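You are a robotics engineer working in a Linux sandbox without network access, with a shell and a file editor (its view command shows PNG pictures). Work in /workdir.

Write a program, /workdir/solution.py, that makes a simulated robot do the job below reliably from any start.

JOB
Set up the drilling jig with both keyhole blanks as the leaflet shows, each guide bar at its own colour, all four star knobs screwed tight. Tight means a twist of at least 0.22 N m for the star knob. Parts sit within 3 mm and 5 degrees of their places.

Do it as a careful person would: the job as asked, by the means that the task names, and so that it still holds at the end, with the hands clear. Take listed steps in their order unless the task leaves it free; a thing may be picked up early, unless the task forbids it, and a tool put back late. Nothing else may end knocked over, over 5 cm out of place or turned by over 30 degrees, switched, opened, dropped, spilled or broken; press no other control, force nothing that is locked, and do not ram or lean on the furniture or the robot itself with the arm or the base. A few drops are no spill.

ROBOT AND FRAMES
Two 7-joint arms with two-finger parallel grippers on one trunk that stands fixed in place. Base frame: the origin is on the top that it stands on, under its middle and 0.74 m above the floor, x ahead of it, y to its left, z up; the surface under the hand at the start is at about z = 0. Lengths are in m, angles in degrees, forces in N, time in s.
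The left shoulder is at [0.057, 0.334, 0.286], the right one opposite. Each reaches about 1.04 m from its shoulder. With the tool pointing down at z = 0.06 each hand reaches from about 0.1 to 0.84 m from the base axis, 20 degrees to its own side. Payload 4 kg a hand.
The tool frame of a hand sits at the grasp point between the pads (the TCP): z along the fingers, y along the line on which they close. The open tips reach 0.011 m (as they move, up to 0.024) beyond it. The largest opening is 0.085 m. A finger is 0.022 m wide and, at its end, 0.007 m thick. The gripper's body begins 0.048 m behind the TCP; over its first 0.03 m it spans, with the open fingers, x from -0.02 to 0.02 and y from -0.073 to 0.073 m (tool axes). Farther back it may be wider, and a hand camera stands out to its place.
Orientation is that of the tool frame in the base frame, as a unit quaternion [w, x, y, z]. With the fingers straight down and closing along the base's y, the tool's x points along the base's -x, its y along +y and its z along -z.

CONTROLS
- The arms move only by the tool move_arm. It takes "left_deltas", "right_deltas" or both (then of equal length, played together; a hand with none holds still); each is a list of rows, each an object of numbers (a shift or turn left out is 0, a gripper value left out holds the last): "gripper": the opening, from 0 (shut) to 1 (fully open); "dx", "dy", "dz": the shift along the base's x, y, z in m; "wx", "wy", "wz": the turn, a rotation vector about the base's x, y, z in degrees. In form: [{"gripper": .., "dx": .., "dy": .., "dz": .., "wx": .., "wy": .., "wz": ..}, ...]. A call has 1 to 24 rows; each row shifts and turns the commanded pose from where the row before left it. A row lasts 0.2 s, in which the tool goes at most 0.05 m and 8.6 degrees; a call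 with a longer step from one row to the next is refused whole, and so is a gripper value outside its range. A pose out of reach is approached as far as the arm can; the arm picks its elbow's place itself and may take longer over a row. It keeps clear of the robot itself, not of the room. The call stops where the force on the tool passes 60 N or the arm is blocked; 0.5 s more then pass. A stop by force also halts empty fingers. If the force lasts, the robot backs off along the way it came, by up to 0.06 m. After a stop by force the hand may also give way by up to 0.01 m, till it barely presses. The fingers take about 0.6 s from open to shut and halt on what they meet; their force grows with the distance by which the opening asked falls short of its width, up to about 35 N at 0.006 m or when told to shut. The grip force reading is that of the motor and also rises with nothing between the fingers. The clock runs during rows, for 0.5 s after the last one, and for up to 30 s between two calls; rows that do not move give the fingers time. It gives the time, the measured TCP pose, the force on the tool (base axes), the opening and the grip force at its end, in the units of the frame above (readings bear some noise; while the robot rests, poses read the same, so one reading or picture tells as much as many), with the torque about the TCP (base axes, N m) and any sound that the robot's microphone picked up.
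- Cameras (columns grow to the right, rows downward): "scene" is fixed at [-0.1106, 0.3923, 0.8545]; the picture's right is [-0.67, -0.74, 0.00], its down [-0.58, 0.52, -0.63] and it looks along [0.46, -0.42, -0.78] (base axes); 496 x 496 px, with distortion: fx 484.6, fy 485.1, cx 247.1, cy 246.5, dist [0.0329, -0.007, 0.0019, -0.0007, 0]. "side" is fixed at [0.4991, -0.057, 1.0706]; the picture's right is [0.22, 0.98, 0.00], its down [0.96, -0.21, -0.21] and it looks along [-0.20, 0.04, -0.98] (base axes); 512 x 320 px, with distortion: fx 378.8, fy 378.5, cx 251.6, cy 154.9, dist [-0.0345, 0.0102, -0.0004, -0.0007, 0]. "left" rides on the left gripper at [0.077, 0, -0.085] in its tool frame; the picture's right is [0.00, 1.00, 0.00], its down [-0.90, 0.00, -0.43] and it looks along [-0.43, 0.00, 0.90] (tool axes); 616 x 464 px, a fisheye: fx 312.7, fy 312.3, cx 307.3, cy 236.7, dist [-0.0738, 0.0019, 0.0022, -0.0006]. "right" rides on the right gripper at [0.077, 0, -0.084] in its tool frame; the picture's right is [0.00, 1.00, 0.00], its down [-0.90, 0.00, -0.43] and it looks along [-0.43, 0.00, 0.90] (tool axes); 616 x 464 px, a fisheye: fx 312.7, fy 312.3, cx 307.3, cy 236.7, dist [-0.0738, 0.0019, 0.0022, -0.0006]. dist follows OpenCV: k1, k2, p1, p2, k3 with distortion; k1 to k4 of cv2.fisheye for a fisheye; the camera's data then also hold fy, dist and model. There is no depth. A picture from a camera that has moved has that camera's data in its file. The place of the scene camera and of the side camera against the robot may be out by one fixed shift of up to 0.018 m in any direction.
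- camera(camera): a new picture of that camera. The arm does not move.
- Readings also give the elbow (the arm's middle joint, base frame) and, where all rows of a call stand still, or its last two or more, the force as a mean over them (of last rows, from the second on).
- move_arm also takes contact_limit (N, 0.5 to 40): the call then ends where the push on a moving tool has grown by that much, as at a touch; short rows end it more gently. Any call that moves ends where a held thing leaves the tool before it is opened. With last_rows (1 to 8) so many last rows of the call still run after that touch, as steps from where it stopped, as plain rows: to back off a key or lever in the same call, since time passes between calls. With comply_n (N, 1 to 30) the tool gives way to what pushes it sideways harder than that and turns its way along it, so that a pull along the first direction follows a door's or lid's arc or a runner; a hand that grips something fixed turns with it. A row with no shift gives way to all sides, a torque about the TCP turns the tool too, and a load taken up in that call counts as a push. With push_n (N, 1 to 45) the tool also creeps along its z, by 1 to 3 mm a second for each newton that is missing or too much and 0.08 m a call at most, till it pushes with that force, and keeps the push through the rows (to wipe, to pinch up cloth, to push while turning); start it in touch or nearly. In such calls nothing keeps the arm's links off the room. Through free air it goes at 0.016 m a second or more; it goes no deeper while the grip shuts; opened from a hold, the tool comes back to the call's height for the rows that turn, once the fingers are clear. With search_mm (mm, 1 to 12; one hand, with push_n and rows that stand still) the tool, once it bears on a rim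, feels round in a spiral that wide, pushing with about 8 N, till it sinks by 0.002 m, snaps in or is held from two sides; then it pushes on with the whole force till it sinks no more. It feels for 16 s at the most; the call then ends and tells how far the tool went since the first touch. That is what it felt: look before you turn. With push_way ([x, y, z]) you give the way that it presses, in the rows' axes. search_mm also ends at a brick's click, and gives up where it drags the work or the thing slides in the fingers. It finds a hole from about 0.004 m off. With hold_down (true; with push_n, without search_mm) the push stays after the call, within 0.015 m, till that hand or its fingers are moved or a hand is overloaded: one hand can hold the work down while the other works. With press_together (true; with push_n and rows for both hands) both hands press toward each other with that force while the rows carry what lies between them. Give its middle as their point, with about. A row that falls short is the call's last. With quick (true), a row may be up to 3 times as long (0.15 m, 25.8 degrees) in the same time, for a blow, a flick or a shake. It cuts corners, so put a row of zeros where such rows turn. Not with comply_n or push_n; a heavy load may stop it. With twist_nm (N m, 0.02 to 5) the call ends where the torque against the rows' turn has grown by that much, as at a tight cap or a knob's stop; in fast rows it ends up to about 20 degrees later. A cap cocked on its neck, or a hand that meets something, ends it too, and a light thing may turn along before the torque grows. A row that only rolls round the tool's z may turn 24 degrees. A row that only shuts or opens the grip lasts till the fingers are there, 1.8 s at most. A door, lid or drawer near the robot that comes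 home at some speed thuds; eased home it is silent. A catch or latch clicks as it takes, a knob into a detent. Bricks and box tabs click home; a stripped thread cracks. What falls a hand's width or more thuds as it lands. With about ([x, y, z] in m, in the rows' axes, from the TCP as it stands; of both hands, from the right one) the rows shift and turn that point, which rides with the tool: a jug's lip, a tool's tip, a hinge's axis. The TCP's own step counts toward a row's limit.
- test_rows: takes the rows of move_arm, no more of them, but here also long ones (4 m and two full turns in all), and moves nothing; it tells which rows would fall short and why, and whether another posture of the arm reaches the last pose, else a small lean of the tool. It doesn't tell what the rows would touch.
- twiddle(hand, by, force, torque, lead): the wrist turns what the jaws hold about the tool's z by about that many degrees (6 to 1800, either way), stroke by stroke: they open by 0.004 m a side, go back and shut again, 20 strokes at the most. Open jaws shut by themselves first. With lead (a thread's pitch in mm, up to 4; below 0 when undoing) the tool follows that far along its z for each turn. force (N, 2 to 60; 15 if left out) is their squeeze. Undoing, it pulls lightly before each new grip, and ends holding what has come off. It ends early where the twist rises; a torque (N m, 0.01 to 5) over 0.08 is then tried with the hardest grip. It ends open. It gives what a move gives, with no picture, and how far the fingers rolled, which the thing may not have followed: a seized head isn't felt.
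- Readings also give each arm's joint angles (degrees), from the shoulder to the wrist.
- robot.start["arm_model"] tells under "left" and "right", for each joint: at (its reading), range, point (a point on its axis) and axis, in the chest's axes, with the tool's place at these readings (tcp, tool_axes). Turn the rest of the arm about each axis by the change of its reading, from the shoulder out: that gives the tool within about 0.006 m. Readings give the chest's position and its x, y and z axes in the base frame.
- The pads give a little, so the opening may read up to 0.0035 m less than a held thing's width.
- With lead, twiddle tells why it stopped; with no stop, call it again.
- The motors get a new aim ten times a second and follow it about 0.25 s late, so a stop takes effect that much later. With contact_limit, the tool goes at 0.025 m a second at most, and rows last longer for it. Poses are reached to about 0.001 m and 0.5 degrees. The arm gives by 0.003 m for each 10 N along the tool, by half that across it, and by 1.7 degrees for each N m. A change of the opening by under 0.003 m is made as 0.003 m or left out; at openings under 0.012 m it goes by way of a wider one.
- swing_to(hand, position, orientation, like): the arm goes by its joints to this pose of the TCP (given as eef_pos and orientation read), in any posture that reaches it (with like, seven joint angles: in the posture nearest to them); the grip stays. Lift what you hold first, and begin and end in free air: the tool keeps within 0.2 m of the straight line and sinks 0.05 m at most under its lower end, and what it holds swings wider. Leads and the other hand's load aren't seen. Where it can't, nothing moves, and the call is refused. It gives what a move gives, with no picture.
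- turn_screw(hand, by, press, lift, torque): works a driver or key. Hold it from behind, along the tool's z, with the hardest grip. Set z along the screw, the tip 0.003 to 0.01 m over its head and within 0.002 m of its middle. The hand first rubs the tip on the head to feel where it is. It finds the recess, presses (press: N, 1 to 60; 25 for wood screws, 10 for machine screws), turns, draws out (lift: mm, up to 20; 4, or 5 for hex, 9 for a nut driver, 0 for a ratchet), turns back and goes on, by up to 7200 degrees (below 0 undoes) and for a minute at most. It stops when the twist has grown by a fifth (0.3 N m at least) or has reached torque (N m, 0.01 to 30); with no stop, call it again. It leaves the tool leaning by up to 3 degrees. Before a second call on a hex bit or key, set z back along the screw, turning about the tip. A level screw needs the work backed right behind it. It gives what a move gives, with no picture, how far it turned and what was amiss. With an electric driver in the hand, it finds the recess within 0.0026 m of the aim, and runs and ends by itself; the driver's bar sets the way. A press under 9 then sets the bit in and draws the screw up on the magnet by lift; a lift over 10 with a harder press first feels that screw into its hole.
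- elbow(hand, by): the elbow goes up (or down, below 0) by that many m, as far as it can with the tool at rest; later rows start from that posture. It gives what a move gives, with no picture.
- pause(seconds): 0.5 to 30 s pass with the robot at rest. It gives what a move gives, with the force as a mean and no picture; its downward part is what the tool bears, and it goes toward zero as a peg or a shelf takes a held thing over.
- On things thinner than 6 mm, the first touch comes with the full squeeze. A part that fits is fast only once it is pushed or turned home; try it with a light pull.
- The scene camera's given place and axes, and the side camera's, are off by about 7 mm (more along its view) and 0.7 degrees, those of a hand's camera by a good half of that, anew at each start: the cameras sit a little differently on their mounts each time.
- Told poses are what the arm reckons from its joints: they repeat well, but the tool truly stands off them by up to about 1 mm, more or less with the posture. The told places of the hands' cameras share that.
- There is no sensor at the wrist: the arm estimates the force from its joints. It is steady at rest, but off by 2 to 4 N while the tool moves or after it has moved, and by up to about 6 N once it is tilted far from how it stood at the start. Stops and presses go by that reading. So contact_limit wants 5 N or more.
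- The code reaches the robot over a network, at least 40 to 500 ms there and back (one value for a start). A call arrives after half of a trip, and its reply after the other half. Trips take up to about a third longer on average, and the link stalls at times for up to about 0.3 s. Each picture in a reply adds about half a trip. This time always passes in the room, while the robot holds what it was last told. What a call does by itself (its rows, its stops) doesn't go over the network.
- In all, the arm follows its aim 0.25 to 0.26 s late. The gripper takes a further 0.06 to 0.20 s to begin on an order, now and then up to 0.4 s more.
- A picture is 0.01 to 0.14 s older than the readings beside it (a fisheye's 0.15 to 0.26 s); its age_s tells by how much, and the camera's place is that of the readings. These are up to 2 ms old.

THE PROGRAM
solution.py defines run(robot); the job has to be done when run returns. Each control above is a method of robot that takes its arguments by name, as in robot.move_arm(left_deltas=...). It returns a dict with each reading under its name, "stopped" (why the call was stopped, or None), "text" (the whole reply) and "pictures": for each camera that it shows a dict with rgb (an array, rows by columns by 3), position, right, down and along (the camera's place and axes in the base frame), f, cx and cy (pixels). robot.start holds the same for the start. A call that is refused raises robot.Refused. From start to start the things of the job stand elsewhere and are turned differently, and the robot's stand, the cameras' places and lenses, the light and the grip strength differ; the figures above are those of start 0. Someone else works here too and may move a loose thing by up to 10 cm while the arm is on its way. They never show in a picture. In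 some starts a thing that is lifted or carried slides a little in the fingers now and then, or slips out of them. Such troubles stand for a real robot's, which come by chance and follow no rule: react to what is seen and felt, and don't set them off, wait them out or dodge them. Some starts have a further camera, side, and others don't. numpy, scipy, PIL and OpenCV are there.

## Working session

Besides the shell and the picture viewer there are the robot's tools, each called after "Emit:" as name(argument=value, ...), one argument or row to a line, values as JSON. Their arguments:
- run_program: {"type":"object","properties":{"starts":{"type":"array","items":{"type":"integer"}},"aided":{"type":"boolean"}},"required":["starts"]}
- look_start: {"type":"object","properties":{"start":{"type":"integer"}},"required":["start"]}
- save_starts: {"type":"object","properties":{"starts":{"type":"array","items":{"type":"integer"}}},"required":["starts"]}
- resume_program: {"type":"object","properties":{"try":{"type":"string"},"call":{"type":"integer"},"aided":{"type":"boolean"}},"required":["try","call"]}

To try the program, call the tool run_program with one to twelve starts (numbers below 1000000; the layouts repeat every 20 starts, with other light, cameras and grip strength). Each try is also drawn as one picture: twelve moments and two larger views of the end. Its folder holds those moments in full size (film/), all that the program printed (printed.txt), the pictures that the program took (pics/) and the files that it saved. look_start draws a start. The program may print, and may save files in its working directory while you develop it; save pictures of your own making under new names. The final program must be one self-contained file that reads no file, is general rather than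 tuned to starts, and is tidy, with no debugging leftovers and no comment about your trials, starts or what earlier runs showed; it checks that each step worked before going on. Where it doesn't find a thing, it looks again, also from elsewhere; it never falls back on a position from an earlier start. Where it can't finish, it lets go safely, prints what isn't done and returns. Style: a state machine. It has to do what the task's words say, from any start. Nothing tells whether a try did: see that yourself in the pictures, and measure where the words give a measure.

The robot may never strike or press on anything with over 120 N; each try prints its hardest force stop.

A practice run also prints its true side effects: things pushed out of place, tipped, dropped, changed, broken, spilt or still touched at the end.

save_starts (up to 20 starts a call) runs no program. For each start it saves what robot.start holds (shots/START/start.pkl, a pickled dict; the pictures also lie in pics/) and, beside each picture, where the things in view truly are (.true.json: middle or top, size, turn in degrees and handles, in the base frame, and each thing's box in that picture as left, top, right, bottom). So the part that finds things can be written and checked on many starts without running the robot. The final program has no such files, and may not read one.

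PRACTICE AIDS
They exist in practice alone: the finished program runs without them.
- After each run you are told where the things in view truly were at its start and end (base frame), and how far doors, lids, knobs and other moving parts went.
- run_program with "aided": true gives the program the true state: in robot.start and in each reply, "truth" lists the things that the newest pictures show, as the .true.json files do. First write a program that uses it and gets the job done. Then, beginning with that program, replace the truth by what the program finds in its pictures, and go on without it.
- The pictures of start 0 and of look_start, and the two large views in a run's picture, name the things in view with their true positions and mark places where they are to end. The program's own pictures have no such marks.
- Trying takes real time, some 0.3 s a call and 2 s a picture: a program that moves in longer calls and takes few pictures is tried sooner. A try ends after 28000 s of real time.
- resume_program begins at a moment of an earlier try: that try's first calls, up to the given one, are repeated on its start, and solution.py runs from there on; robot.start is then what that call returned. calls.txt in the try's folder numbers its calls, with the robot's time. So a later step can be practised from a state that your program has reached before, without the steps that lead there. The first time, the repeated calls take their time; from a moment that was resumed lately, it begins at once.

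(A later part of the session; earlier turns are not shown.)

```bash
cd /workdir && cat src/5_arm.py src/6_cell.py
```

```text
# ---------------------------------------------------------------- one arm

class Setback(Exception):
    """A step did not work; the state machine looks again and retries."""


Posture = namedtuple("Posture", "joints slack links")
ROW_KEYS = ("dx", "dy", "dz", "wx", "wy", "wz")


def tool_pose(position, yaw, pitch=0.0):
    """A tool that points down; pitch leans its wrist toward the side of its camera."""
    return shift(*position) @ turn(z=yaw) @ turn(y=-pitch) @ POINTING_DOWN


def between(A, B, step):
    """Poses from A (left out) to B, one for each row."""
    way, spin = B[:3, 3] - A[:3, 3], rotation_between(A, B)
    count = int(np.ceil(max(1, np.linalg.norm(way) / step, np.linalg.norm(spin) / (7 * DEG))))
    return [pose(A[:3, 3] + t * way, (turn(*(t * spin)) @ A)[:3, :3]) for t in np.arange(1, count + 1) / count]


def angle_about(axis, a, b):
    return np.arctan2(axis @ np.cross(a, b), a @ b)


class Arm:
    """Moves one hand, and keeps track of the pose that it was last told."""

    def __init__(self, robot, readings, name):
        self.robot, self.readings, self.name = robot, readings, name
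        model = robot.start["arm_model"][name]
        chest = pose(robot.start["chest position"], np.array(robot.start["chest axes"]).T)
        points = apply(chest, model["point"] + [model["tcp"]])
        self.hinges = list(zip(points, np.array(model["axis"]) @ chest[:3, :3].T, np.array(model["at"]) * DEG))
        self.tool = chest @ pose(model["tcp"], Rotation.from_matrix(np.array(model["tool_axes"]).T).as_matrix())
        self.shoulder = np.r_[points[0, :2], points[1, 2]]
        self.upper, self.fore, self.last = np.linalg.norm(np.diff(points[1::2], axis=0), axis=1)
        self.sense = -np.sign(model["axis"][0][2])
        self.aim, self.doubt = self.T, 0.0
        self.mount, self.grey = np.eye(4), np.zeros(3)
        self.plate = None       # the plate's pose as this arm reckons it
        self.calibrated = self.parked = False

    @property
    def T(self):
        w, *xyz = self.readings[self.name + "_orientation"]
        return pose(self.readings[self.name + "_eef_pos"], Rotation.from_quat(xyz + [w]).as_matrix())

    @property
    def opening(self):
        return self.readings[self.name + "_opening"]

    @property
    def joints(self):
        return np.array(self.readings[self.name + "_joint angles"]) * DEG

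    @property
    def force(self):
        return np.array(self.readings[self.name + "_wrist_force"])

    def bearing(self, T):
        wrist = T[:3, 3] - self.last * T[:3, 2] - self.shoulder
        return np.arctan2(wrist[1], wrist[0])

    def posture(self, T):
        """The joint angles for a tool pose with the elbow up, the reach to spare, and the elbow and wrist."""
        wrist = T[:3, 3] - self.last * T[:3, 2]
        way = wrist - self.shoulder
        span = np.linalg.norm(way)
        slack = min(span - 0.248, self.upper + self.fore - 0.008 - span, np.hypot(*way[:2]) - 0.1)
        lift = np.arccos(np.clip((span ** 2 + self.upper ** 2 - self.fore ** 2) / (2 * span * self.upper), -1, 1))
        hinge = unit(np.cross(UP, way))
        upper = (turn(*(-lift * hinge))[:3, :3]) @ way / span
        elbow = self.shoulder + self.upper * upper
        fore = unit(wrist - elbow)
        bend = unit(np.cross(fore, T[:3, 2]))
        bend *= np.sign(bend @ hinge + 1e-9)
        joints = np.array([-self.sense * self.bearing(T), angle_about(hinge, UP, upper), 0,
                           angle_about(hinge, upper, fore), self.sense * angle_about(fore, hinge, bend),
                           angle_about(bend, fore, T[:3, 2]), self.sense * angle_about(T[:3, 2], bend, -T[:3, 1])])
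        return Posture(joints, min(slack, (112 * DEG - abs(joints[5])) * 0.3), (elbow, wrist))

    def forward(self, joints):
        """The tool's pose, and the elbow and wrist, at these joint angles."""
        T, points = np.eye(4), []
        for (point, axis, zero), angle in zip(self.hinges, joints):
            points.append(apply(T, point))
            T = T @ shift(*point) @ turn(*((angle - zero) * axis)) @ shift(*-point)
        return T @ self.tool, (points[3], points[5])

    def spine(self, links):
        """Points along the middle of the upper arm and the forearm."""
        elbow, wrist = links
        return np.vstack([np.linspace(self.shoulder, elbow, 7)[2:], np.linspace(elbow, wrist, 7)[1:]])

    def call(self, control, **arguments):
        try:
            reply = getattr(self.robot, control)(**arguments)
        except self.robot.Refused as refusal:
            raise Setback(f"{control} was refused: {refusal}") from None
        self.readings.update({key: value for key, value in reply.items() if key != "pictures"})
        return reply

    def rows(self, poses):
        steps = zip([self.aim] + poses, poses)
        return [dict(zip(ROW_KEYS, map(float, np.r_[B[:3, 3] - A[:3, 3], rotation_between(A, B) / DEG])))
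                for A, B in steps]

    def forget_aim(self):
        self.aim, self.doubt = self.T, 10.0

    def follow(self, poses, free=True, opening=None, **options):
        """Run through the poses, one row each; gives why the arm stopped, or None.

        After a free move the reading scatters about the aim, so it refines what is known of the aim.
        """
        while poses:
            part, poses = poses[:24], poses[24:]
            rows = self.rows(part)
            if opening is not None:
                rows[0]["gripper"] = float(np.clip(opening / FULL_OPENING, 0, 1))
            stopped = self.call("move_arm", **{self.name + "_deltas": rows}, **options)["stopped"]
            if stopped or "push_n" in options or "comply_n" in options:
                self.forget_aim()
                return stopped
            self.aim = part[-1]
        if free:
            gain = (self.doubt + 0.05) / (self.doubt + 1.05)
            self.aim = pose(self.aim[:3, 3] + gain * (self.T - self.aim)[:3, 3],
                            (turn(*gain * rotation_between(self.aim, self.T)) @ self.aim)[:3, :3])
            self.doubt = gain
        return None

    def move(self, goal, step=0.025, **options):
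        return self.follow(between(self.aim, goal, step), **options)

    def glide(self, goal, step=0.025, **options):
        """A straight move on which nothing should be met."""
        stopped = self.move(goal, step, **options)
        if stopped:
            raise Setback("stopped on the way: " + stopped)

    def grip(self, opening):
        self.follow([self.aim], free=False, opening=opening)

    def swing(self, goal, joints):
        x, y, z, w = Rotation.from_matrix(goal[:3, :3]).as_quat()
        stopped = self.call("swing_to", hand=self.name, position=goal[:3, 3].tolist(), orientation=[w, x, y, z],
                            like=(joints / DEG).tolist())["stopped"]
        self.forget_aim()
        if stopped:
            raise Setback("stopped on the way: " + stopped)

    def look(self):
        self.call("pause", seconds=0.5)
        data = self.call("camera", camera=self.name)["pictures"][self.name]
        return Picture(data, self.mount, self.grey, placed(finger_boxes(self.opening) + [PALM], self.T))


# ---------------------------------------------------------------- both arms among the obstacles

BODY_POINTS = np.vstack([box.skin(20 * MM) for box in HAND_BODY])
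LOW_THINGS = 0.032      # loose parts and their holders are all lower than this
IMPOSSIBLE = 100.0      # a cost that rules a choice out


@lru_cache(maxsize=64)
def finger_points(opening, pitch):
    return np.vstack([box.skin(pitch) for box in finger_boxes(opening)])


def distances(points, boxes, most):
    """The least distance from the points to each box that may lie within `most` of them."""
    middle = (points.min(axis=0) + points.max(axis=0))[None] / 2
    radius = np.linalg.norm(points - middle, axis=1).max()
    return [box.distance(points).min() for box in boxes if box.distance(middle)[0] < radius + most]


def clearance(points, boxes, most=0.03):
    return min([most] + distances(points, boxes, most))


def penalty(room, wanted, needed):
    """A cost that rises as the room shrinks below what is wanted, and is impossible below what is needed."""
    return 4 * max(0.0, 1 - room / wanted) ** 2 + (IMPOSSIBLE + 1e4 * (needed - room) if room < needed else 0)


class Cell:
    """Chooses poses and paths for the hands; one works while the other is parked."""

    def __init__(self, robot):
        self.robot, self.readings = robot, dict(robot.start)
        self.arms = [Arm(robot, self.readings, name) for name in ("left", "right")]
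        self.arm = None
        self.plate = np.eye(4)
        self.leaflets = []
        self.jig = PLATE.solids + STUD_SOLIDS       # in the plate's frame; grows as parts go on
        self.pins = []                              # the pins that still stand in their block
        self.random = np.random.default_rng(0)

    def other(self, arm):
        return self.arms[arm is self.arms[0]]

    def furniture(self):
        bases = [cylinder(52, (0, 350)).at(shift(*arm.shoulder[:2])) for arm in self.arms]
        return TRUNK + bases + self.leaflets

    def obstacles(self):
        return self.furniture() + placed(self.jig + [WALL] + FAR_ENDS, self.plate) + self.pins

    def link_room(self, arm, links):
        return clearance(arm.spine(links), TRUNK + [WALL.at(self.plate)], 0.1) - 0.05

    def reach_cost(self, arm, T):
        """How awkward the pose is for this arm: reach, wrist range, and its links near the trunk or the wall."""
        joints, slack, links = arm.posture(T)
        return (penalty(slack, 0.04, 0.0) + penalty(np.pi - abs(joints[6]), 40 * DEG, 12 * DEG)
                + penalty(abs(joints[5]), 20 * DEG, 0.0) + penalty(self.link_room(arm, links), 0.03, 0.005))

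    def body_cost(self, T, boxes, wanted=0.015):
        return penalty(clearance(apply(T, BODY_POINTS), boxes, wanted), wanted, 4 * MM)

    def change_cost(self, arm, T):
        """The bother of getting there: waking a parked arm, and turning the wrist."""
        return 1.5 * (arm is not self.arm) + 0.25 * abs(arm.posture(T).joints[6] - arm.joints[6])

    # ------------------------------------------------------------ paths

    def routes(self, arm, goal, height, tries):
        """Ways to the goal as (straight moves out, postures to swing through, straight moves in), the plain one first."""
        def lifted(T, z):
            return shift(z=max(0.0, z - T[2, 3])) @ T

        def aside(T, attempt):
            return shift(*self.random.normal(0, 0.04, 2)) @ T if attempt > 8 and self.random.random() < 0.4 else T

        for attempt in range(tries):
            z = height + [0, 0.04, 0.1, 0.17][attempt % 4]
            out, into = aside(arm.aim, attempt), aside(goal, attempt)
            first, last = arm.posture(lifted(out, z)), arm.posture(lifted(into, z))
            postures = [arm.joints + wrap(first.joints - arm.posture(arm.aim).joints), last.joints]
            if attempt > 3 and self.random.random() < 0.7:
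                via = np.array([np.interp(self.random.random(), (0, 1), pair) for pair in zip(*postures)])
                T = shift(*self.random.normal(0, 0.03 + attempt * MM, 2)) @ arm.forward(via)[0]
                middle = arm.posture(lifted(T, z))
                if middle.slack < 0:
                    continue
                postures.insert(1, np.r_[middle.joints[:6], via[6]])
            yield [out, lifted(out, z)], postures, [lifted(into, z), into, goal]

    def find_route(self, arm, goal, load, opening, tries):
        other = self.other(arm)
        boxes = self.obstacles() + placed(HAND_BODY, other.T)
        boxes += [Box(pose(point), [0.05] * 3, disc=True) for point in other.spine(other.forward(other.joints)[1])]
        cloud = np.vstack([BODY_POINTS] + [finger_points(round(width, 3), 12 * MM) for width in (arm.opening, opening)]
                          + [box.skin(8 * MM) for box in load])
        ends = [(T[:3, 3], clearance(apply(T, cloud), boxes)) for T in (arm.aim, goal)]
        slack = min(0.0, arm.posture(arm.aim).slack - 0.005)
        link_room = min(0.005, self.link_room(arm, arm.forward(arm.joints)[1]) - 0.005)
        hang = -min(apply(pose(rotation=T[:3, :3]), cloud)[:, 2].min() for T in (arm.aim, goal))
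        height = max(box.T[2, 3] + box.half[2] for box in self.jig) + 0.022

        def clear(T):
            needed = min([0.012] + [room - 2 * MM + 0.1 * np.linalg.norm(T[:3, 3] - end) for end, room in ends])
            return clearance(apply(T, cloud), boxes) >= needed

        def straight(corners):
            return all(arm.posture(T).slack >= slack and abs(arm.posture(T).joints[6]) < 173 * DEG and clear(T)
                       for A, B in zip(corners, corners[1:]) if not np.allclose(A, B) for T in between(A, B, 0.015))

        def swung(postures):
            for a, b in zip(postures, postures[1:]):
                count = int((np.abs(b - a) * [0.6, 0.6, 0.4, 0.5, 0.3, 0.3, 0.12]).max() / 0.015) + 2
                for T, links in map(arm.forward, np.linspace(a, b, count)[1:]):
                    if (apply(T, cloud)[:, 2].min() < LOW_THINGS + 0.025 or not clear(T)
                            or self.link_room(arm, links) < link_room):
                        return False
            return True

        for out, postures, into in self.routes(arm, goal, height + hang, tries):
            if straight([arm.aim] + out) and straight(into) and swung(postures):
                return out, postures, into
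        raise Setback("no clear path")

    def fly(self, arm, goal, load=(), opening=None, tries=120):
        """Take the hand, with the boxes it holds (tool frame), through free air to the goal."""
        out, postures, into = self.find_route(arm, goal, load, opening or arm.opening, tries)
        for T in out:
            if not np.allclose(T, arm.aim, atol=MM):
                arm.glide(T)
        hops = [joints for a, b in zip(postures, postures[1:])
                for joints in np.linspace(a, b, int(np.abs(b - a)[:2].max() / (55 * DEG)) + 2)[1:]]
        for joints in hops[:-1]:
            arm.swing(arm.forward(joints)[0], joints)
        arm.swing(into[0], hops[-1])
        if not np.allclose(into[0], into[1], atol=MM) and not np.allclose(into[1], goal, atol=MM):
            arm.glide(into[1])
        arm.glide(goal, opening=opening)
        if np.linalg.norm((arm.T - goal)[:3, 3]) > 5 * MM or np.linalg.norm(rotation_between(arm.T, goal)) > 3 * DEG:
            arm.forget_aim()
            raise Setback("the hand fell short")

    def travel(self, arm, goal, load=(), opening=None):
        self.park(self.other(arm))
        self.arm, arm.parked = arm, False
        self.fly(arm, goal, load, opening)

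    def park(self, arm):
        """Swing an arm to its own side, as far round as the room allows."""
        outward = np.sign(arm.shoulder[1] - self.other(arm).shoulder[1])
        for bearing, (radius, z) in itertools.product(np.arange(90, -31, -15) * DEG * outward, [(0.3, 0.3), (0.24, 0.43)]):
            if arm.parked:
                return
            place = apply(planar(*arm.shoulder[:2], bearing), [radius, 0, z])
            poses = [tool_pose(place, yaw) for yaw in np.arange(0, 360, 20) * DEG]
            T = min(poses, key=lambda T: self.reach_cost(arm, T) + self.change_cost(arm, T)
                    + self.body_cost(T, self.obstacles(), 0.03))
            try:
                self.find_route(arm, T, (), arm.opening, 1)
            except Setback:
                continue
            self.fly(arm, T)
            arm.parked = True
        if not arm.parked:
            raise Setback(f"the {arm.name} arm can't move aside")

    # ------------------------------------------------------------ looking

    def view(self, point, height, arms=None):
        """A picture from about `height` straight above the point, by whichever hand gets there best."""
        boxes, options = self.obstacles(), []
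        for yaw, (extra, back, pitch, cost) in itertools.product(
                np.arange(0, 360, 15) * DEG + self.random.uniform(0, 15 * DEG),
                [(0, 0, -12, 0), (0.04, 0, -12, 1), (0.02, 0.025, 0, 1.5), (0.05, -0.02, -25, 3), (0.09, 0.02, -8, 3),
                 (0.04, 0.08, 12, 5), (0.06, 0.13, 25, 8)]):
            T = tool_pose((0, 0, 0), yaw, pitch * DEG)
            eye = apply(planar(*point[:2], yaw), [-back, 0, height + extra])
            T[:3, 3] = eye - T[:3, :3] @ CAMERA_AT
            options += [(cost + self.reach_cost(arm, T) + self.change_cost(arm, T), arm, T)
                        for arm in arms or self.arms if arm.calibrated]
        fingers, costed = finger_points(FULL_OPENING, 12 * MM), []
        for cost, arm, T in sorted(options, key=lambda option: option[0]):
            if cost < IMPOSSIBLE and sum(other[0] < cost for other in costed) < 3:
                cost += self.body_cost(T, boxes, 0.03) + penalty(clearance(apply(T, fingers), boxes), 0.03, 0.01)
                costed.append((cost, arm, T))
        for cost, arm, T in sorted(costed, key=lambda option: option[0])[:3]:
            if cost < IMPOSSIBLE:
                try:
                    self.travel(arm, T, opening=FULL_OPENING)
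                    return arm.look()
                except Setback as setback:
                    print("looking from elsewhere:", setback)
        raise Setback("no hand can look there")

    def calibrate(self, arm):
        """Turn the wrist alone above the plate to learn how the camera sits; gives the pictures."""
        toward = unit(np.r_[(arm.shoulder - self.plate[:3, 3])[:2], 0])
        places = [np.r_[self.plate[:2, 3], 0.19] + toward * d for d in (0, 0.03, -0.03, 0.06, -0.06, 0.09, 0.12, 0.15)]
        places = [place for place in places if arm.posture(tool_pose(place, 0)).slack > 0.03]
        if not places:
            raise Setback("the plate is out of reach")
        bearing = arm.bearing(tool_pose(places[0], 0))
        rolls = np.array([125, 0, -125]) * DEG * np.sign(arm.joints[6] + 1e-6)
        goals = [tool_pose(places[0], bearing + np.pi - arm.sense * roll) for roll in rolls]
        self.travel(arm, goals[0], opening=FULL_OPENING)
        joints, views = arm.posture(goals[0]).joints, []
        for roll, goal in zip(rolls, goals):
            arm.swing(goal, np.r_[joints[:6], roll])
            picture = arm.look()
            found = measure_plate(picture, self.plate)
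            if found is not None:
                views.append((picture, found))
        if len(views) < 2:
            raise Setback("the plate isn't in the pictures")
        mount, plate, error = solve_mount(views)
        note(f"{arm.name} camera: {mm(mount[:3, 3])} plate {show(plate)} {error:.2f} {len(views)}")  # DEV
        if error > 0.6:
            raise Setback("the pictures of the plate disagree")
        middle = apply(plate, np.c_[circle(25 * MM), np.full(24, PLATE_TOP * MM)])
        arm.mount, arm.grey = mount, np.median([picture.colour_at(middle) for picture, _ in views
                                                if picture.shows(middle).any()], axis=0)
        self.plate = arm.plate = planar(*plate[:2, 3], heading(plate))
        arm.calibrated = True
        for picture, _ in views:
            picture.regrade(arm.grey)
        return [picture for picture, _ in views]
```

```bash
cd /workdir && cat src/7_grips.py src/8_job.py build.py dev/devhead.py dev/devtail.py dev/lib.py dev/truth.py
```

```text
# ---------------------------------------------------------------- how parts are gripped

Grip = namedtuple("Grip", "tool width gap cost")    # gap: the room beside each pad on the way down
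Plan = namedtuple("Plan", "cost arm grip goal")     # goal: the part's pose when it is let go
Sighting = namedtuple("Sighting", "pose clutter neighbours")
HOVER = shift(z=0.05)
HALF_FINGER = 11 * MM


def pinch(place, yaw, pitch, width, depth, slide=0.0):
    """The tool pose with the pads on both sides of `place` and their lowest corners `depth` below it."""
    T = tool_pose((0, 0, 0), yaw, pitch)
    side = 1 if pitch >= 0 else -1
    corner = T[:3, :3] @ [side * HALF_FINGER, 0, tip_reach(width)]
    lead = side * HALF_FINGER * max(0.0, 1 - abs(pitch) / (45 * DEG)) + slide
    T[:3, 3] = place - depth * UP - lead * np.array([np.cos(yaw), np.sin(yaw), 0]) - corner
    return T


def upright_grips(kind):
    """Grips from above, in the part's frame."""
    pitches, slides, gap = (0, 10, -10, 20, -20, 30, -30), (0,), 3.5
    if kind is BLANK:       # one finger goes into the keyhole, the other on the sloping outer edge
        spots = [(-4.2, side * 25.85, side * 5 + flip, 0) for side in (1, -1) for flip in (0, 180)]
        width, depth, gap, pitches = 39.4, 5.5, 2.3, pitches[:3]
    elif kind.period == np.pi:
        spots = [(0, side * y, yaw, (y / 30) ** 2) for y in (0, 22, 28, 40, 55) for side in (1, -1) for yaw in (90, -90)]
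        width, depth = np.ptp(kind.outline[:, 0]), 8.2
    else:
        spots = [(0, 0, yaw, 0) for yaw in range(0, 360, 60 if kind is KNOB else 15)]
        width, depth = {PIN: (8, 18), BUSH: (16, 10.3), KNOB: (28.7, 11)}[kind]
        slides = (0,) if kind is PIN else (0, 4, -4, 7, -7)
    return [Grip(pinch(np.array([x * MM, y * MM, kind.height]), yaw * DEG, pitch * DEG, width * MM, depth * MM, slide * MM),
                 width * MM, gap * MM, cost + abs(pitch) / 7 + abs(slide) / 3)
            for (x, y, yaw, cost), pitch, slide in itertools.product(spots, pitches, slides)]


def twins(kind, T):
    """The poses in which the part looks as it does at T; a knob may stand turned any way."""
    return [T @ turn(z=yaw) for yaw in np.arange(0, 2 * np.pi - 1e-6, 15 * DEG if kind.period < 2 else kind.period)]


def stance_cost(cell, arm, T, opening, boxes, clutter):
    """How cramped the hand is when it grips or lets go at T."""
    cost = (cell.reach_cost(arm, T) + cell.reach_cost(arm, HOVER @ T)) / 2
    if cost > IMPOSSIBLE / 2:
        return cost + IMPOSSIBLE
    fingers, body = apply(T, finger_points(round(opening, 4), 3 * MM)), apply(T, BODY_POINTS)
    gaps = distances(fingers, boxes, 0.01) + (clutter.distances(fingers) if clutter else [])
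    room = min(clutter.distances(body) + [body[:, 2].min()]) if clutter else body[:, 2].min() - LOW_THINGS
    return (cost + sum(penalty(gap, 7 * MM, 0.5 * MM) for gap in gaps) + penalty(room, 15 * MM, 4 * MM)
            + cell.body_cost(T, boxes) + cell.body_cost(HOVER @ T, boxes))


def best_plan(cell, sighting, grips, goals, arms, clutter=None):
    """The cheapest arm, grip (given in the part's frame) and goal; `clutter` is what stands round the goals."""
    boxes, known = cell.obstacles(), {}
    best = Plan(IMPOSSIBLE, None, None, None)

    def setting_cost(arm, grip, goal):
        T = goal @ grip.tool
        key = (arm.name, *np.round(T[:3].ravel(), 3))
        if key not in known:
            known[key] = stance_cost(cell, arm, T, grip.width + 5 * MM, boxes, clutter)
        return known[key]

    picks = [(grip.cost + cell.change_cost(arm, sighting.pose @ grip.tool), arm, grip) for arm in arms for grip in grips]
    for cost, arm, grip in sorted(picks, key=lambda pick: pick[0]):
        if cost >= best.cost:
            break
        T = sighting.pose @ grip.tool
        cost += stance_cost(cell, arm, T, grip.width + 2 * grip.gap, boxes + sighting.neighbours, sighting.clutter)
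        if cost < best.cost:
            roll = arm.posture(T).joints[6]
            for goal in goals:
                total = cost + setting_cost(arm, grip, goal) + 0.15 * abs(arm.posture(goal @ grip.tool).joints[6] - roll)
                if total < best.cost:
                    best = Plan(total, arm, grip, goal)
    return best if best.arm else None

# ---------------------------------------------------------------- the job

# seat: the part's final pose in the plate's frame.  entry: how far above it the part first meets the jig.
Step = namedtuple("Step", "kind seat entry")


def steps(kind, places, z, entry):
    return [Step(kind, shift(x * MM, y * MM, z * MM), entry * MM) for x, y in places]


BAR_TOP = 58.0
PIN_TOP = PLATE_TOP - PIN_SINK + PIN.height / MM
LEAFLET_STEPS = (
    steps(PIN, PIN_HOLES, PLATE_TOP - PIN_SINK, PIN_SINK)
    + steps(STRIP, [(x, 0) for x in ROW.values()], PLATE_TOP, STUD_TOP - PLATE_TOP)
    + [step for z in (28, 38) for step in steps(BLANK, [(0.9, 0)], z, PIN_TOP - z)]
    + [step for colour, x in ROW.items() for step in steps(BARS[colour], [(x, 0)], BAR_TOP - 29, STUD_TOP - BAR_TOP + 29)]
    + steps(BUSH, [(x, side * BUSH_Y[colour]) for colour, x in ROW.items() for side in (1, -1)], BAR_TOP - 9, 9)
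    + steps(KNOB, STUDS, BAR_TOP, STUD_TOP - BAR_TOP))

SURVEY_PLACES = [(x, y) for y in (0.33, 0.1, -0.15, -0.4) for x in (-0.15, 0.15)]
IN_HAND = np.array([2 * MM, 0.4 * MM, 1 * MM, 0.005, 0.02, 0.005])      # how freely a held thing is fitted, tool axes
PLATE_PLAY = np.array([0.8 * MM, 0.8 * MM, 0.4 * MM, 0.001, 0.001, 0.004])


class State(Enum):
    CALIBRATE = auto()
    SURVEY = auto()
    NEXT_STEP = auto()
    FIND = auto()
    PLAN = auto()
    PICK = auto()
    LINE_UP = auto()
    SEAT = auto()
    TIGHTEN = auto()
    LET_GO = auto()
    CHECK = auto()
    RECOVER = auto()
    FINISH = auto()
    STOPPED = auto()


class Job:
    """The state machine: each state is a method that gives the next state."""

    def __init__(self, robot):
        self.robot, self.cell = robot, Cell(robot)
        self.todo = list(LEAFLET_STEPS)
        self.album, self.leads = [], {}
        self.sighting = self.plan_made = self.held = self.home = None
        self.setbacks = self.surveys = 0

    def run(self, state=State.CALIBRATE):
        while state is not State.STOPPED:
            try:
                state = getattr(self, state.name.lower())()
            except Setback as setback:
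                print(f"{state.name}: {setback}")
                state = State.STOPPED if state is State.FINISH else State.RECOVER
            checkpoint(self, state)  # DEV

    @property
    def step(self):
        return self.todo[0]

    @property
    def arm(self):
        return self.cell.arm

    def screens(self):
        """What hides the table, or shows colours that are not those of loose parts."""
        return self.cell.furniture() + placed(self.cell.jig, self.cell.plate)

    # ------------------------------------------------------------ getting to know the table

    def calibrate(self):
        cell, grid = self.cell, Grid((0.3, 0), 0.8, 4 * MM)
        found = [hit for data in self.robot.start["pictures"].values() for hit in spot_plate(Picture(data), grid)]
        if not found:
            raise Setback("the plate isn't in sight")
        cell.plate = max(found, key=lambda hit: hit[0])[1]
        for arm in cell.arms:
            self.album += cell.calibrate(arm)
        return State.SURVEY

    def survey(self):
        """Look over the whole table from high up."""
        cell = self.cell
        places = [apply(cell.plate, np.r_[place + cell.random.normal(0, 0.04 * min(self.surveys, 2), 2), 0])
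                  for place in SURVEY_PLACES]
        places.sort(key=lambda place: np.linalg.norm(place - self.arm.shoulder))
        if self.surveys:
            self.album = []
        for place in places:
            try:
                self.album.append(cell.view(place, 0.38))
            except Setback as setback:
                print("survey:", setback)
        cell.leaflets = cell.leaflets or find_leaflets(self.album, cell.plate)
        self.leads, self.surveys = {}, self.surveys + 1
        return State.NEXT_STEP

    def leads_to(self, kind):
        """Places where the survey shows something like this kind, the likeliest first."""
        if kind not in self.leads:
            level = RACK_TOP * MM if kind is BLANK else 0.0
            hits = [hit for picture in self.album
                    for hit in spot(kind, picture, Grid(picture.eye, 0.3, 2.5 * MM), level, self.screens(), 0.45)]
            hits = [hit for hit in hits if WORK_AREA.at(self.cell.plate).distance(hit[1][None, :3, 3])[0] < 0]
            spacing = 0.02 if kind in RESTS else 0.035
            ranked = sorted(((score + 0.02 * sum(apart(T, other) < spacing for _, other in hits)
                              - max(0.0, apart(T, self.cell.plate) - 0.4), T) for score, T in hits),
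                            key=lambda hit: -hit[0])
            kept = []
            for _, T in ranked:
                if all(apart(T, other) > spacing for other in kept):
                    kept.append(T)
            self.leads[kind] = [T[:3, 3] for T in kept[:7]]
        return self.leads[kind]

    # ------------------------------------------------------------ one part

    def next_step(self):
        if not self.todo:
            return State.FINISH
        note(f"== {len(LEAFLET_STEPS) - len(self.todo)} {self.step.kind.name} call {self.robot.n}")  # DEV
        return State.FIND

    def find(self):
        """Look closely at the likeliest place for the next part."""
        kind, cell = self.step.kind, self.cell
        sought = PIN_BLOCK if kind is PIN else kind
        leads = self.leads_to(sought)
        if not leads:
            if self.surveys > 5:
                raise Setback(f"no {kind.name} is to be found")
            return State.SURVEY
        place = leads.pop(0)
        picture = cell.view(place, 0.2 if sought.period < 2 else 0.23)
        poses = examine(sought, picture, place, self.screens())
        if not poses:
            return State.FIND
        T = poses[0]
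        leads[:] = [T[:3, 3]] + [lead for lead in leads if apart(pose(lead), T) > 0.02]
        if apart(T, pose(place)) > 0.035:
            return State.FIND
        if kind is PIN:
            pins = find_pins(picture, T)
            if not pins:
                leads.pop(0)
                return State.FIND
            self.block, T = T, pins[0]
            cell.pins = [box.at(other) for other in pins[1:] for box in PIN.solids]
        knobs = [box.at(other) for other in examine(KNOB, picture, T[:3, 3], self.screens())
                 if kind is not KNOB or apart(other, T) > 0.01 for box in KNOB.solids]
        clutter = Clutter(picture, T[:3, 3], self.screens() + placed(kind.solids, T))
        self.sighting = Sighting(T, clutter, knobs)
        return State.PLAN

    def plan(self):
        kind, cell = self.step.kind, self.cell
        grips = upright_grips(kind)
        if kind is KNOB:
            grips = [grip for grip in grips if grip.cost == 0]
        seat = cell.plate @ self.step.seat
        self.plan_made = best_plan(cell, self.sighting, grips, twins(kind, seat), cell.arms)
        if self.plan_made is None:
            raise Setback("no hand can take it there")
        p = self.plan_made; note(f"   plan {p.arm.name} cost {p.cost:.1f} grip {show(p.grip.tool @ POINTING_DOWN)}")  # DEV
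        return State.PICK

    def pick(self):
        """Measure the part again from just above, go down round it, shut the fingers and lift it."""
        kind, (_, arm, grip, _), T = self.step.kind, self.plan_made, self.sighting.pose
        self.cell.travel(arm, HOVER @ T @ grip.tool, opening=grip.width + 2 * grip.gap)
        picture = arm.look()
        if kind is PIN:
            fit = measure(PIN_BLOCK, picture, self.block, 3 * MM, self.cell.pins + placed(PIN.solids, T))
            fit = Fit(fit.pose @ inverse(self.block) @ T, fit.score, fit.count)
        else:
            fit = measure(kind, picture, T, 3 * MM, self.screens())
        note(f"   again {show(inverse(T) @ fit.pose)} {fit.score:.2f} {fit.count}")  # DEV
        if fit.score < 0.5 or apart(fit.pose, T) > 3 * MM:
            raise Setback(f"the {kind.name} isn't where it was")
        T = planar(*fit.pose[:2, 3], heading(fit.pose), T[2, 3])
        arm.glide(shift(z=0.035) @ T @ grip.tool)
        if arm.move(T @ grip.tool, 5 * MM, contact_limit=7):
            raise Setback("the fingers met something")
        tool = arm.T
        arm.grip(0.0)
        note(f"   gripped {arm.opening * 1e3:.1f} off {show(inverse(T @ grip.tool) @ tool)} then {show(inverse(tool) @ arm.T)}")  # DEV
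        if not -4.5 * MM < arm.opening - grip.width < 1.5 * MM:
            raise Setback(f"the fingers didn't close on the {kind.name}")
        slip = inverse(tool) @ T @ grip.tool        # the pads put right all but what lies in their plane
        self.held = shift(slip[0, 3], 0, slip[2, 3]) @ turn(y=rotation_between(np.eye(4), slip)[1]) @ inverse(grip.tool)
        if kind is not PIN:
            self.leads[kind].pop(0)
        arm.glide(shift(z=0.03) @ arm.aim, 8 * MM)
        return State.LINE_UP

    def line_up(self):
        """Carry the part over its seat, and measure it and the plate in one picture."""
        (kind, _, entry), arm, cell = self.step, self.arm, self.cell
        seat = inverse(cell.plate) @ self.plan_made.goal
        cell.travel(arm, shift(z=entry + 0.015) @ arm.plate @ seat @ inverse(self.held), placed(kind.solids, self.held))
        picture, T = arm.look(), arm.T @ self.held
        plate = picture.fit(PLATE.edges, arm.plate, PLATE_PLAY, (4, 3, 2), placed(cell.jig[1:], arm.plate) + placed(kind.solids, T))
        part = picture.fit(kind.edges, T, IN_HAND, (6, 4, 2), frame=arm.T)
        note(f"   plate {show(inverse(arm.plate) @ plate.pose)} at seat {mm((plate.pose @ seat - arm.plate @ seat)[:3, 3])} {plate.score:.2f} {plate.count}; held {show(inverse(arm.T) @ part.pose @ inverse(self.held))} {mm((part.pose - T)[:3, 3])} {part.score:.2f} {part.count}")  # DEV
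        if kind is KNOB: q = traced(kind, picture, T, 4 * MM); note('   traced', mm((q.pose - T)[:3, 3]), q.score)  # DEV
        if kind.period > 2 and part.score > 0.5:
            self.held = inverse(arm.T) @ part.pose
        aim = plate.pose @ seat
        self.home = planar(*aim[:2, 3], heading(aim), seat[2, 3]) @ inverse(self.held)
        return State.SEAT

    def seat(self):
        (kind, _, entry), arm = self.step, self.arm
        arm.glide(shift(z=entry + 4 * MM) @ self.home)
        stopped = arm.move(shift(z=-3 * MM) @ self.home, 3 * MM, contact_limit=8)
        note(f"   down {show(arm.T @ inverse(self.home))[-14:]} {mm((arm.T - self.home)[:3, 3])} F {arm.force} {bool(stopped)}")  # DEV
        if kind is KNOB:
            return State.TIGHTEN
        if (arm.T - self.home)[2, 3] > 1.5 * MM:
            arm.follow([arm.aim] * 2, push_n=15, search_mm=4, push_way=[0, 0, -1])
            note(f"   searched {mm((arm.T - self.home)[:3, 3])} F {arm.force}")  # DEV
            stopped = arm.move(shift(z=self.home[2, 3] - arm.T[2, 3] - 4 * MM) @ arm.aim, 3 * MM, contact_limit=12)
            note(f"   down {mm((arm.T - self.home)[:3, 3])} F {arm.force} {bool(stopped)}")  # DEV
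        if (arm.T - self.home)[2, 3] > 1.5 * MM:
            raise Setback(f"the {kind.name} doesn't go home")
        return State.LET_GO

    def tighten(self):
        arm = self.arm
        for _ in range(4):
            reply = arm.call("twiddle", hand=arm.name, by=1800, force=25, torque=0.35, lead=1.25)
            arm.forget_aim()
            note(f"   twiddle {mm((arm.T - self.home)[:3, 3])} {reply['stopped']}")  # DEV
            if reply["stopped"]:
                break
        return State.LET_GO

    def let_go(self):
        arm = self.arm
        arm.grip(max(arm.opening, self.plan_made.grip.width + 5 * MM))
        self.held = None
        arm.glide(HOVER @ arm.aim, 0.01)
        return State.CHECK

    def check(self):
        (kind, seat, _), arm = self.step, self.arm
        picture, T = arm.look(), arm.plate @ seat
        fit = measure(kind, picture, T, 3 * MM)
        note(f"   check {show(inverse(T) @ fit.pose)} {fit.score:.2f} {fit.count}")  # DEV
        self.cell.jig = self.cell.jig + placed(kind.solids, seat)
        self.todo.pop(0)
        return State.NEXT_STEP

    def recover(self):
        return State.STOPPED

    def finish(self):
        for arm in self.cell.arms:
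            self.cell.park(arm)
        return State.STOPPED


def run(robot):
    Job(robot).run()
import sys,glob,re,pickle
src=''.join(open(f).read() for f in sorted(glob.glob('src/*.py')))
if sys.argv[1:]==['final']:
    out=''.join(l for l in src.splitlines(True) if not l.rstrip().endswith('# DEV'))
else:
    res=open(sys.argv[1],'rb').read() if sys.argv[1:] else None
    if res: print('resume at call',pickle.loads(res)['n'])
    out=src+open('dev/devhead.py').read()+f'RESUME = {res!r}\n'+open('dev/devtail.py').read()
compile(out,'solution.py','exec'); open('solution.py','w').write(out)


# DEVTOOLS
import pickle, time, os
LOG = []
def note(*a): print(*a)
def mm(v): return '[' + ' '.join(f'{x * 1e3:.1f}' for x in np.ravel(v)) + ']'
def show(T): return mm(T[:3, 3]) + '[' + ' '.join(f'{x / DEG:.1f}' for x in rotation_between(np.eye(4), T)) + ']'
class Logged:
    def __init__(s, robot):
        s.r = robot; s.start = robot.start; s.Refused = robot.Refused; s.n = 0; s.f = open('log.txt', 'w')
    def __getattr__(s, name):
        def call(**k):
            s.n += 1
            d = {a: (f"{len(v)}rows " + ' '.join(f"{q}={sum(r.get(q, 0) for r in v) * (1e3 if q[0] == 'd' else 1):.1f}" for q in ROW_KEYS) + f" g={v[0].get('gripper')}" if a.endswith('deltas') else np.round(v, 3).tolist() if isinstance(v, (list, float)) else v) for a, v in k.items()}
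            try: r = getattr(s.r, name)(**k)
            except s.Refused as e:
                print(s.n, name, d, 'REFUSED', e, file=s.f, flush=True); raise
            h = k.get('hand') or k.get('camera') or ('left' if 'left_deltas' in k else 'right' if 'right_deltas' in k else getattr(s, '__dict__').get('h', 'left')); s.h = h
            if name not in ('pause', 'camera') and h + '_eef_pos' in r:
                extra = ' | '.join(l for l in r['text'].split('\n') if not l.split(':')[0].strip() in r and l.strip())
                print(s.n, f"t={r['clock']}", name, d, '->', mm(r[h + '_eef_pos']), 'F', r[h + '_wrist_force'], 'M', r[h + '_ft_torque'], 'open', r[h + '_opening'], 'q', r[h + '_joint angles'], extra, file=s.f, flush=True)
            elif name == 'camera': print(s.n, 'camera', h, file=s.f, flush=True)
            return r
        return call

def checkpoint(job, state):
    if state in (State.NEXT_STEP,) or SAVE_ALL:
        r = job.robot
        job.robot = job.cell.robot = None
        for a in job.cell.arms: a.robot = None
        album = job.album
        for p in album: p._classes = None
        try:
            s = job.sighting; job.sighting = None
            d = dict(n=r.n, state=state.name, todo=len(job.todo), plate=job.cell.plate, leaflets=[(b.T, b.half) for b in job.cell.leaflets],
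                     arms={a.name: dict(mount=a.mount, grey=a.grey, plate=a.plate, parked=a.parked, calibrated=a.calibrated) for a in job.cell.arms},
                     arm=job.cell.arm.name, mount={a.name: a.mount for a in job.cell.arms}, grey={a.name: a.grey for a in job.cell.arms})
            pickle.dump(d, open('cal.pkl', 'wb')); pickle.dump(d, open(f'ck{len(LEAFLET_STEPS) - len(job.todo):02d}.pkl', 'wb'))
        finally:
            job.robot = job.cell.robot = r; job.sighting = s
            for a in job.cell.arms: a.robot = r
SAVE_ALL = False

def run(robot):
    t0 = time.process_time()
    robot = Logged(robot)
    job = Job(robot)
    if RESUME:
        d = pickle.loads(RESUME); c = job.cell
        robot.n = d['n']; c.plate, c.leaflets = d['plate'], [Box(*b) for b in d['leaflets']]
        for a in c.arms:
            a.__dict__.update(d['arms'][a.name])
            if a.name == d['arm']: c.arm = a
        while len(job.todo) > d['todo']:
            s = job.todo.pop(0); c.jig = c.jig + placed(s.kind.solids, s.seat)
        job.run(State.SURVEY)
    else:
        job.run()
    print('left', len(job.todo), 'cpu', round(time.process_time() - t0))
import sys,time,glob,json,pickle,os;sys.path.insert(0,'dev')
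from cam import save,grid as tile
import truth
def start(i): return pickle.load(open(f'shots/{i}/start.pkl','rb'))
exec(''.join(open(f).read() for f in sorted(glob.glob('src/*.py'))))
exec(open('dev/devhead.py').read())
np.set_printoptions(suppress=True,precision=3,linewidth=170)
def data(f):
    p=json.load(open(f[:-4]+'.json')); p['rgb']=cv2.imread(f)[...,::-1].copy(); return p
def clsim(p):
    c=p.classes(); im=np.zeros(p.image.shape,np.float32)+np.clip(60+50*c['light'],0,255)[...,None]
    for k,col in dict(paper=(255,255,255),wood=(160,110,60),red=(255,0,0),blue=(0,60,255),gold=(255,255,0)).items():
        im=im*(1-c[k][...,None])+c[k][...,None]*np.array(col)
    return im.astype(np.uint8)
def album(run):
    cal=pickle.load(open(f'runs/{run}/cal.pkl','rb')); out=[]
    for f in sorted(glob.glob(f'runs/{run}/pics/*_*t.png')):
        if '/000_' in f: continue
        n='left' if 'left' in f else 'right'; d=data(f); p=Picture(d,cal['mount'][n],cal['grey'][n])
        tool=p.told@inverse(pose(CAMERA_AT,np.array([[0,1,0],[-.9026,0,-.4305],[-.4305,0,.9026]]).T))
        p.hand=placed(finger_boxes(0.085)+[PALM],tool); p.file=f; out.append(p)
    return cal['plate'],out
import json,glob,pickle
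def things(i):
    seen={}
    for f in glob.glob(f'shots/{i}/pics/000_*.true.json'):
        for t in json.load(open(f))['things']:
            seen[(t['name'],tuple(t['centre']))]=t
    return sorted(seen.values(),key=lambda t:(t['name'],t['centre']))
if __name__=='__main__':
  for i in range(20):
    T=things(i)
    s=pickle.load(open(f'shots/{i}/start.pkl','rb'))
    o=f"{i} L{s['left_eef_pos']} R{s['right_eef_pos']} ch{s['chest position']}\n   "
    pins=[t for t in T if t['name']=='locating pin']
    o+=f"pins{len(pins)} {pins[0]['centre'][:2]} {pins[0]['yaw']} "
    for t in T:
        if t['name']!='locating pin':
            n=t['name'].split()
            o+=f"{n[0][:3] if 'bar' in n else n[-1][:3]}({t['centre'][0]*1000:.0f},{t['centre'][1]*1000:.0f}"+(f",{t['yaw']:.0f}" if 'bush' not in n else '')+(f" T{t['tilt']}" if t['tilt'] else '')+") "
    print(o)
  print({(t['name'],tuple(t['size']),tuple(t['foot_top_z'])) for i in range(20) for t in things(i)})
```

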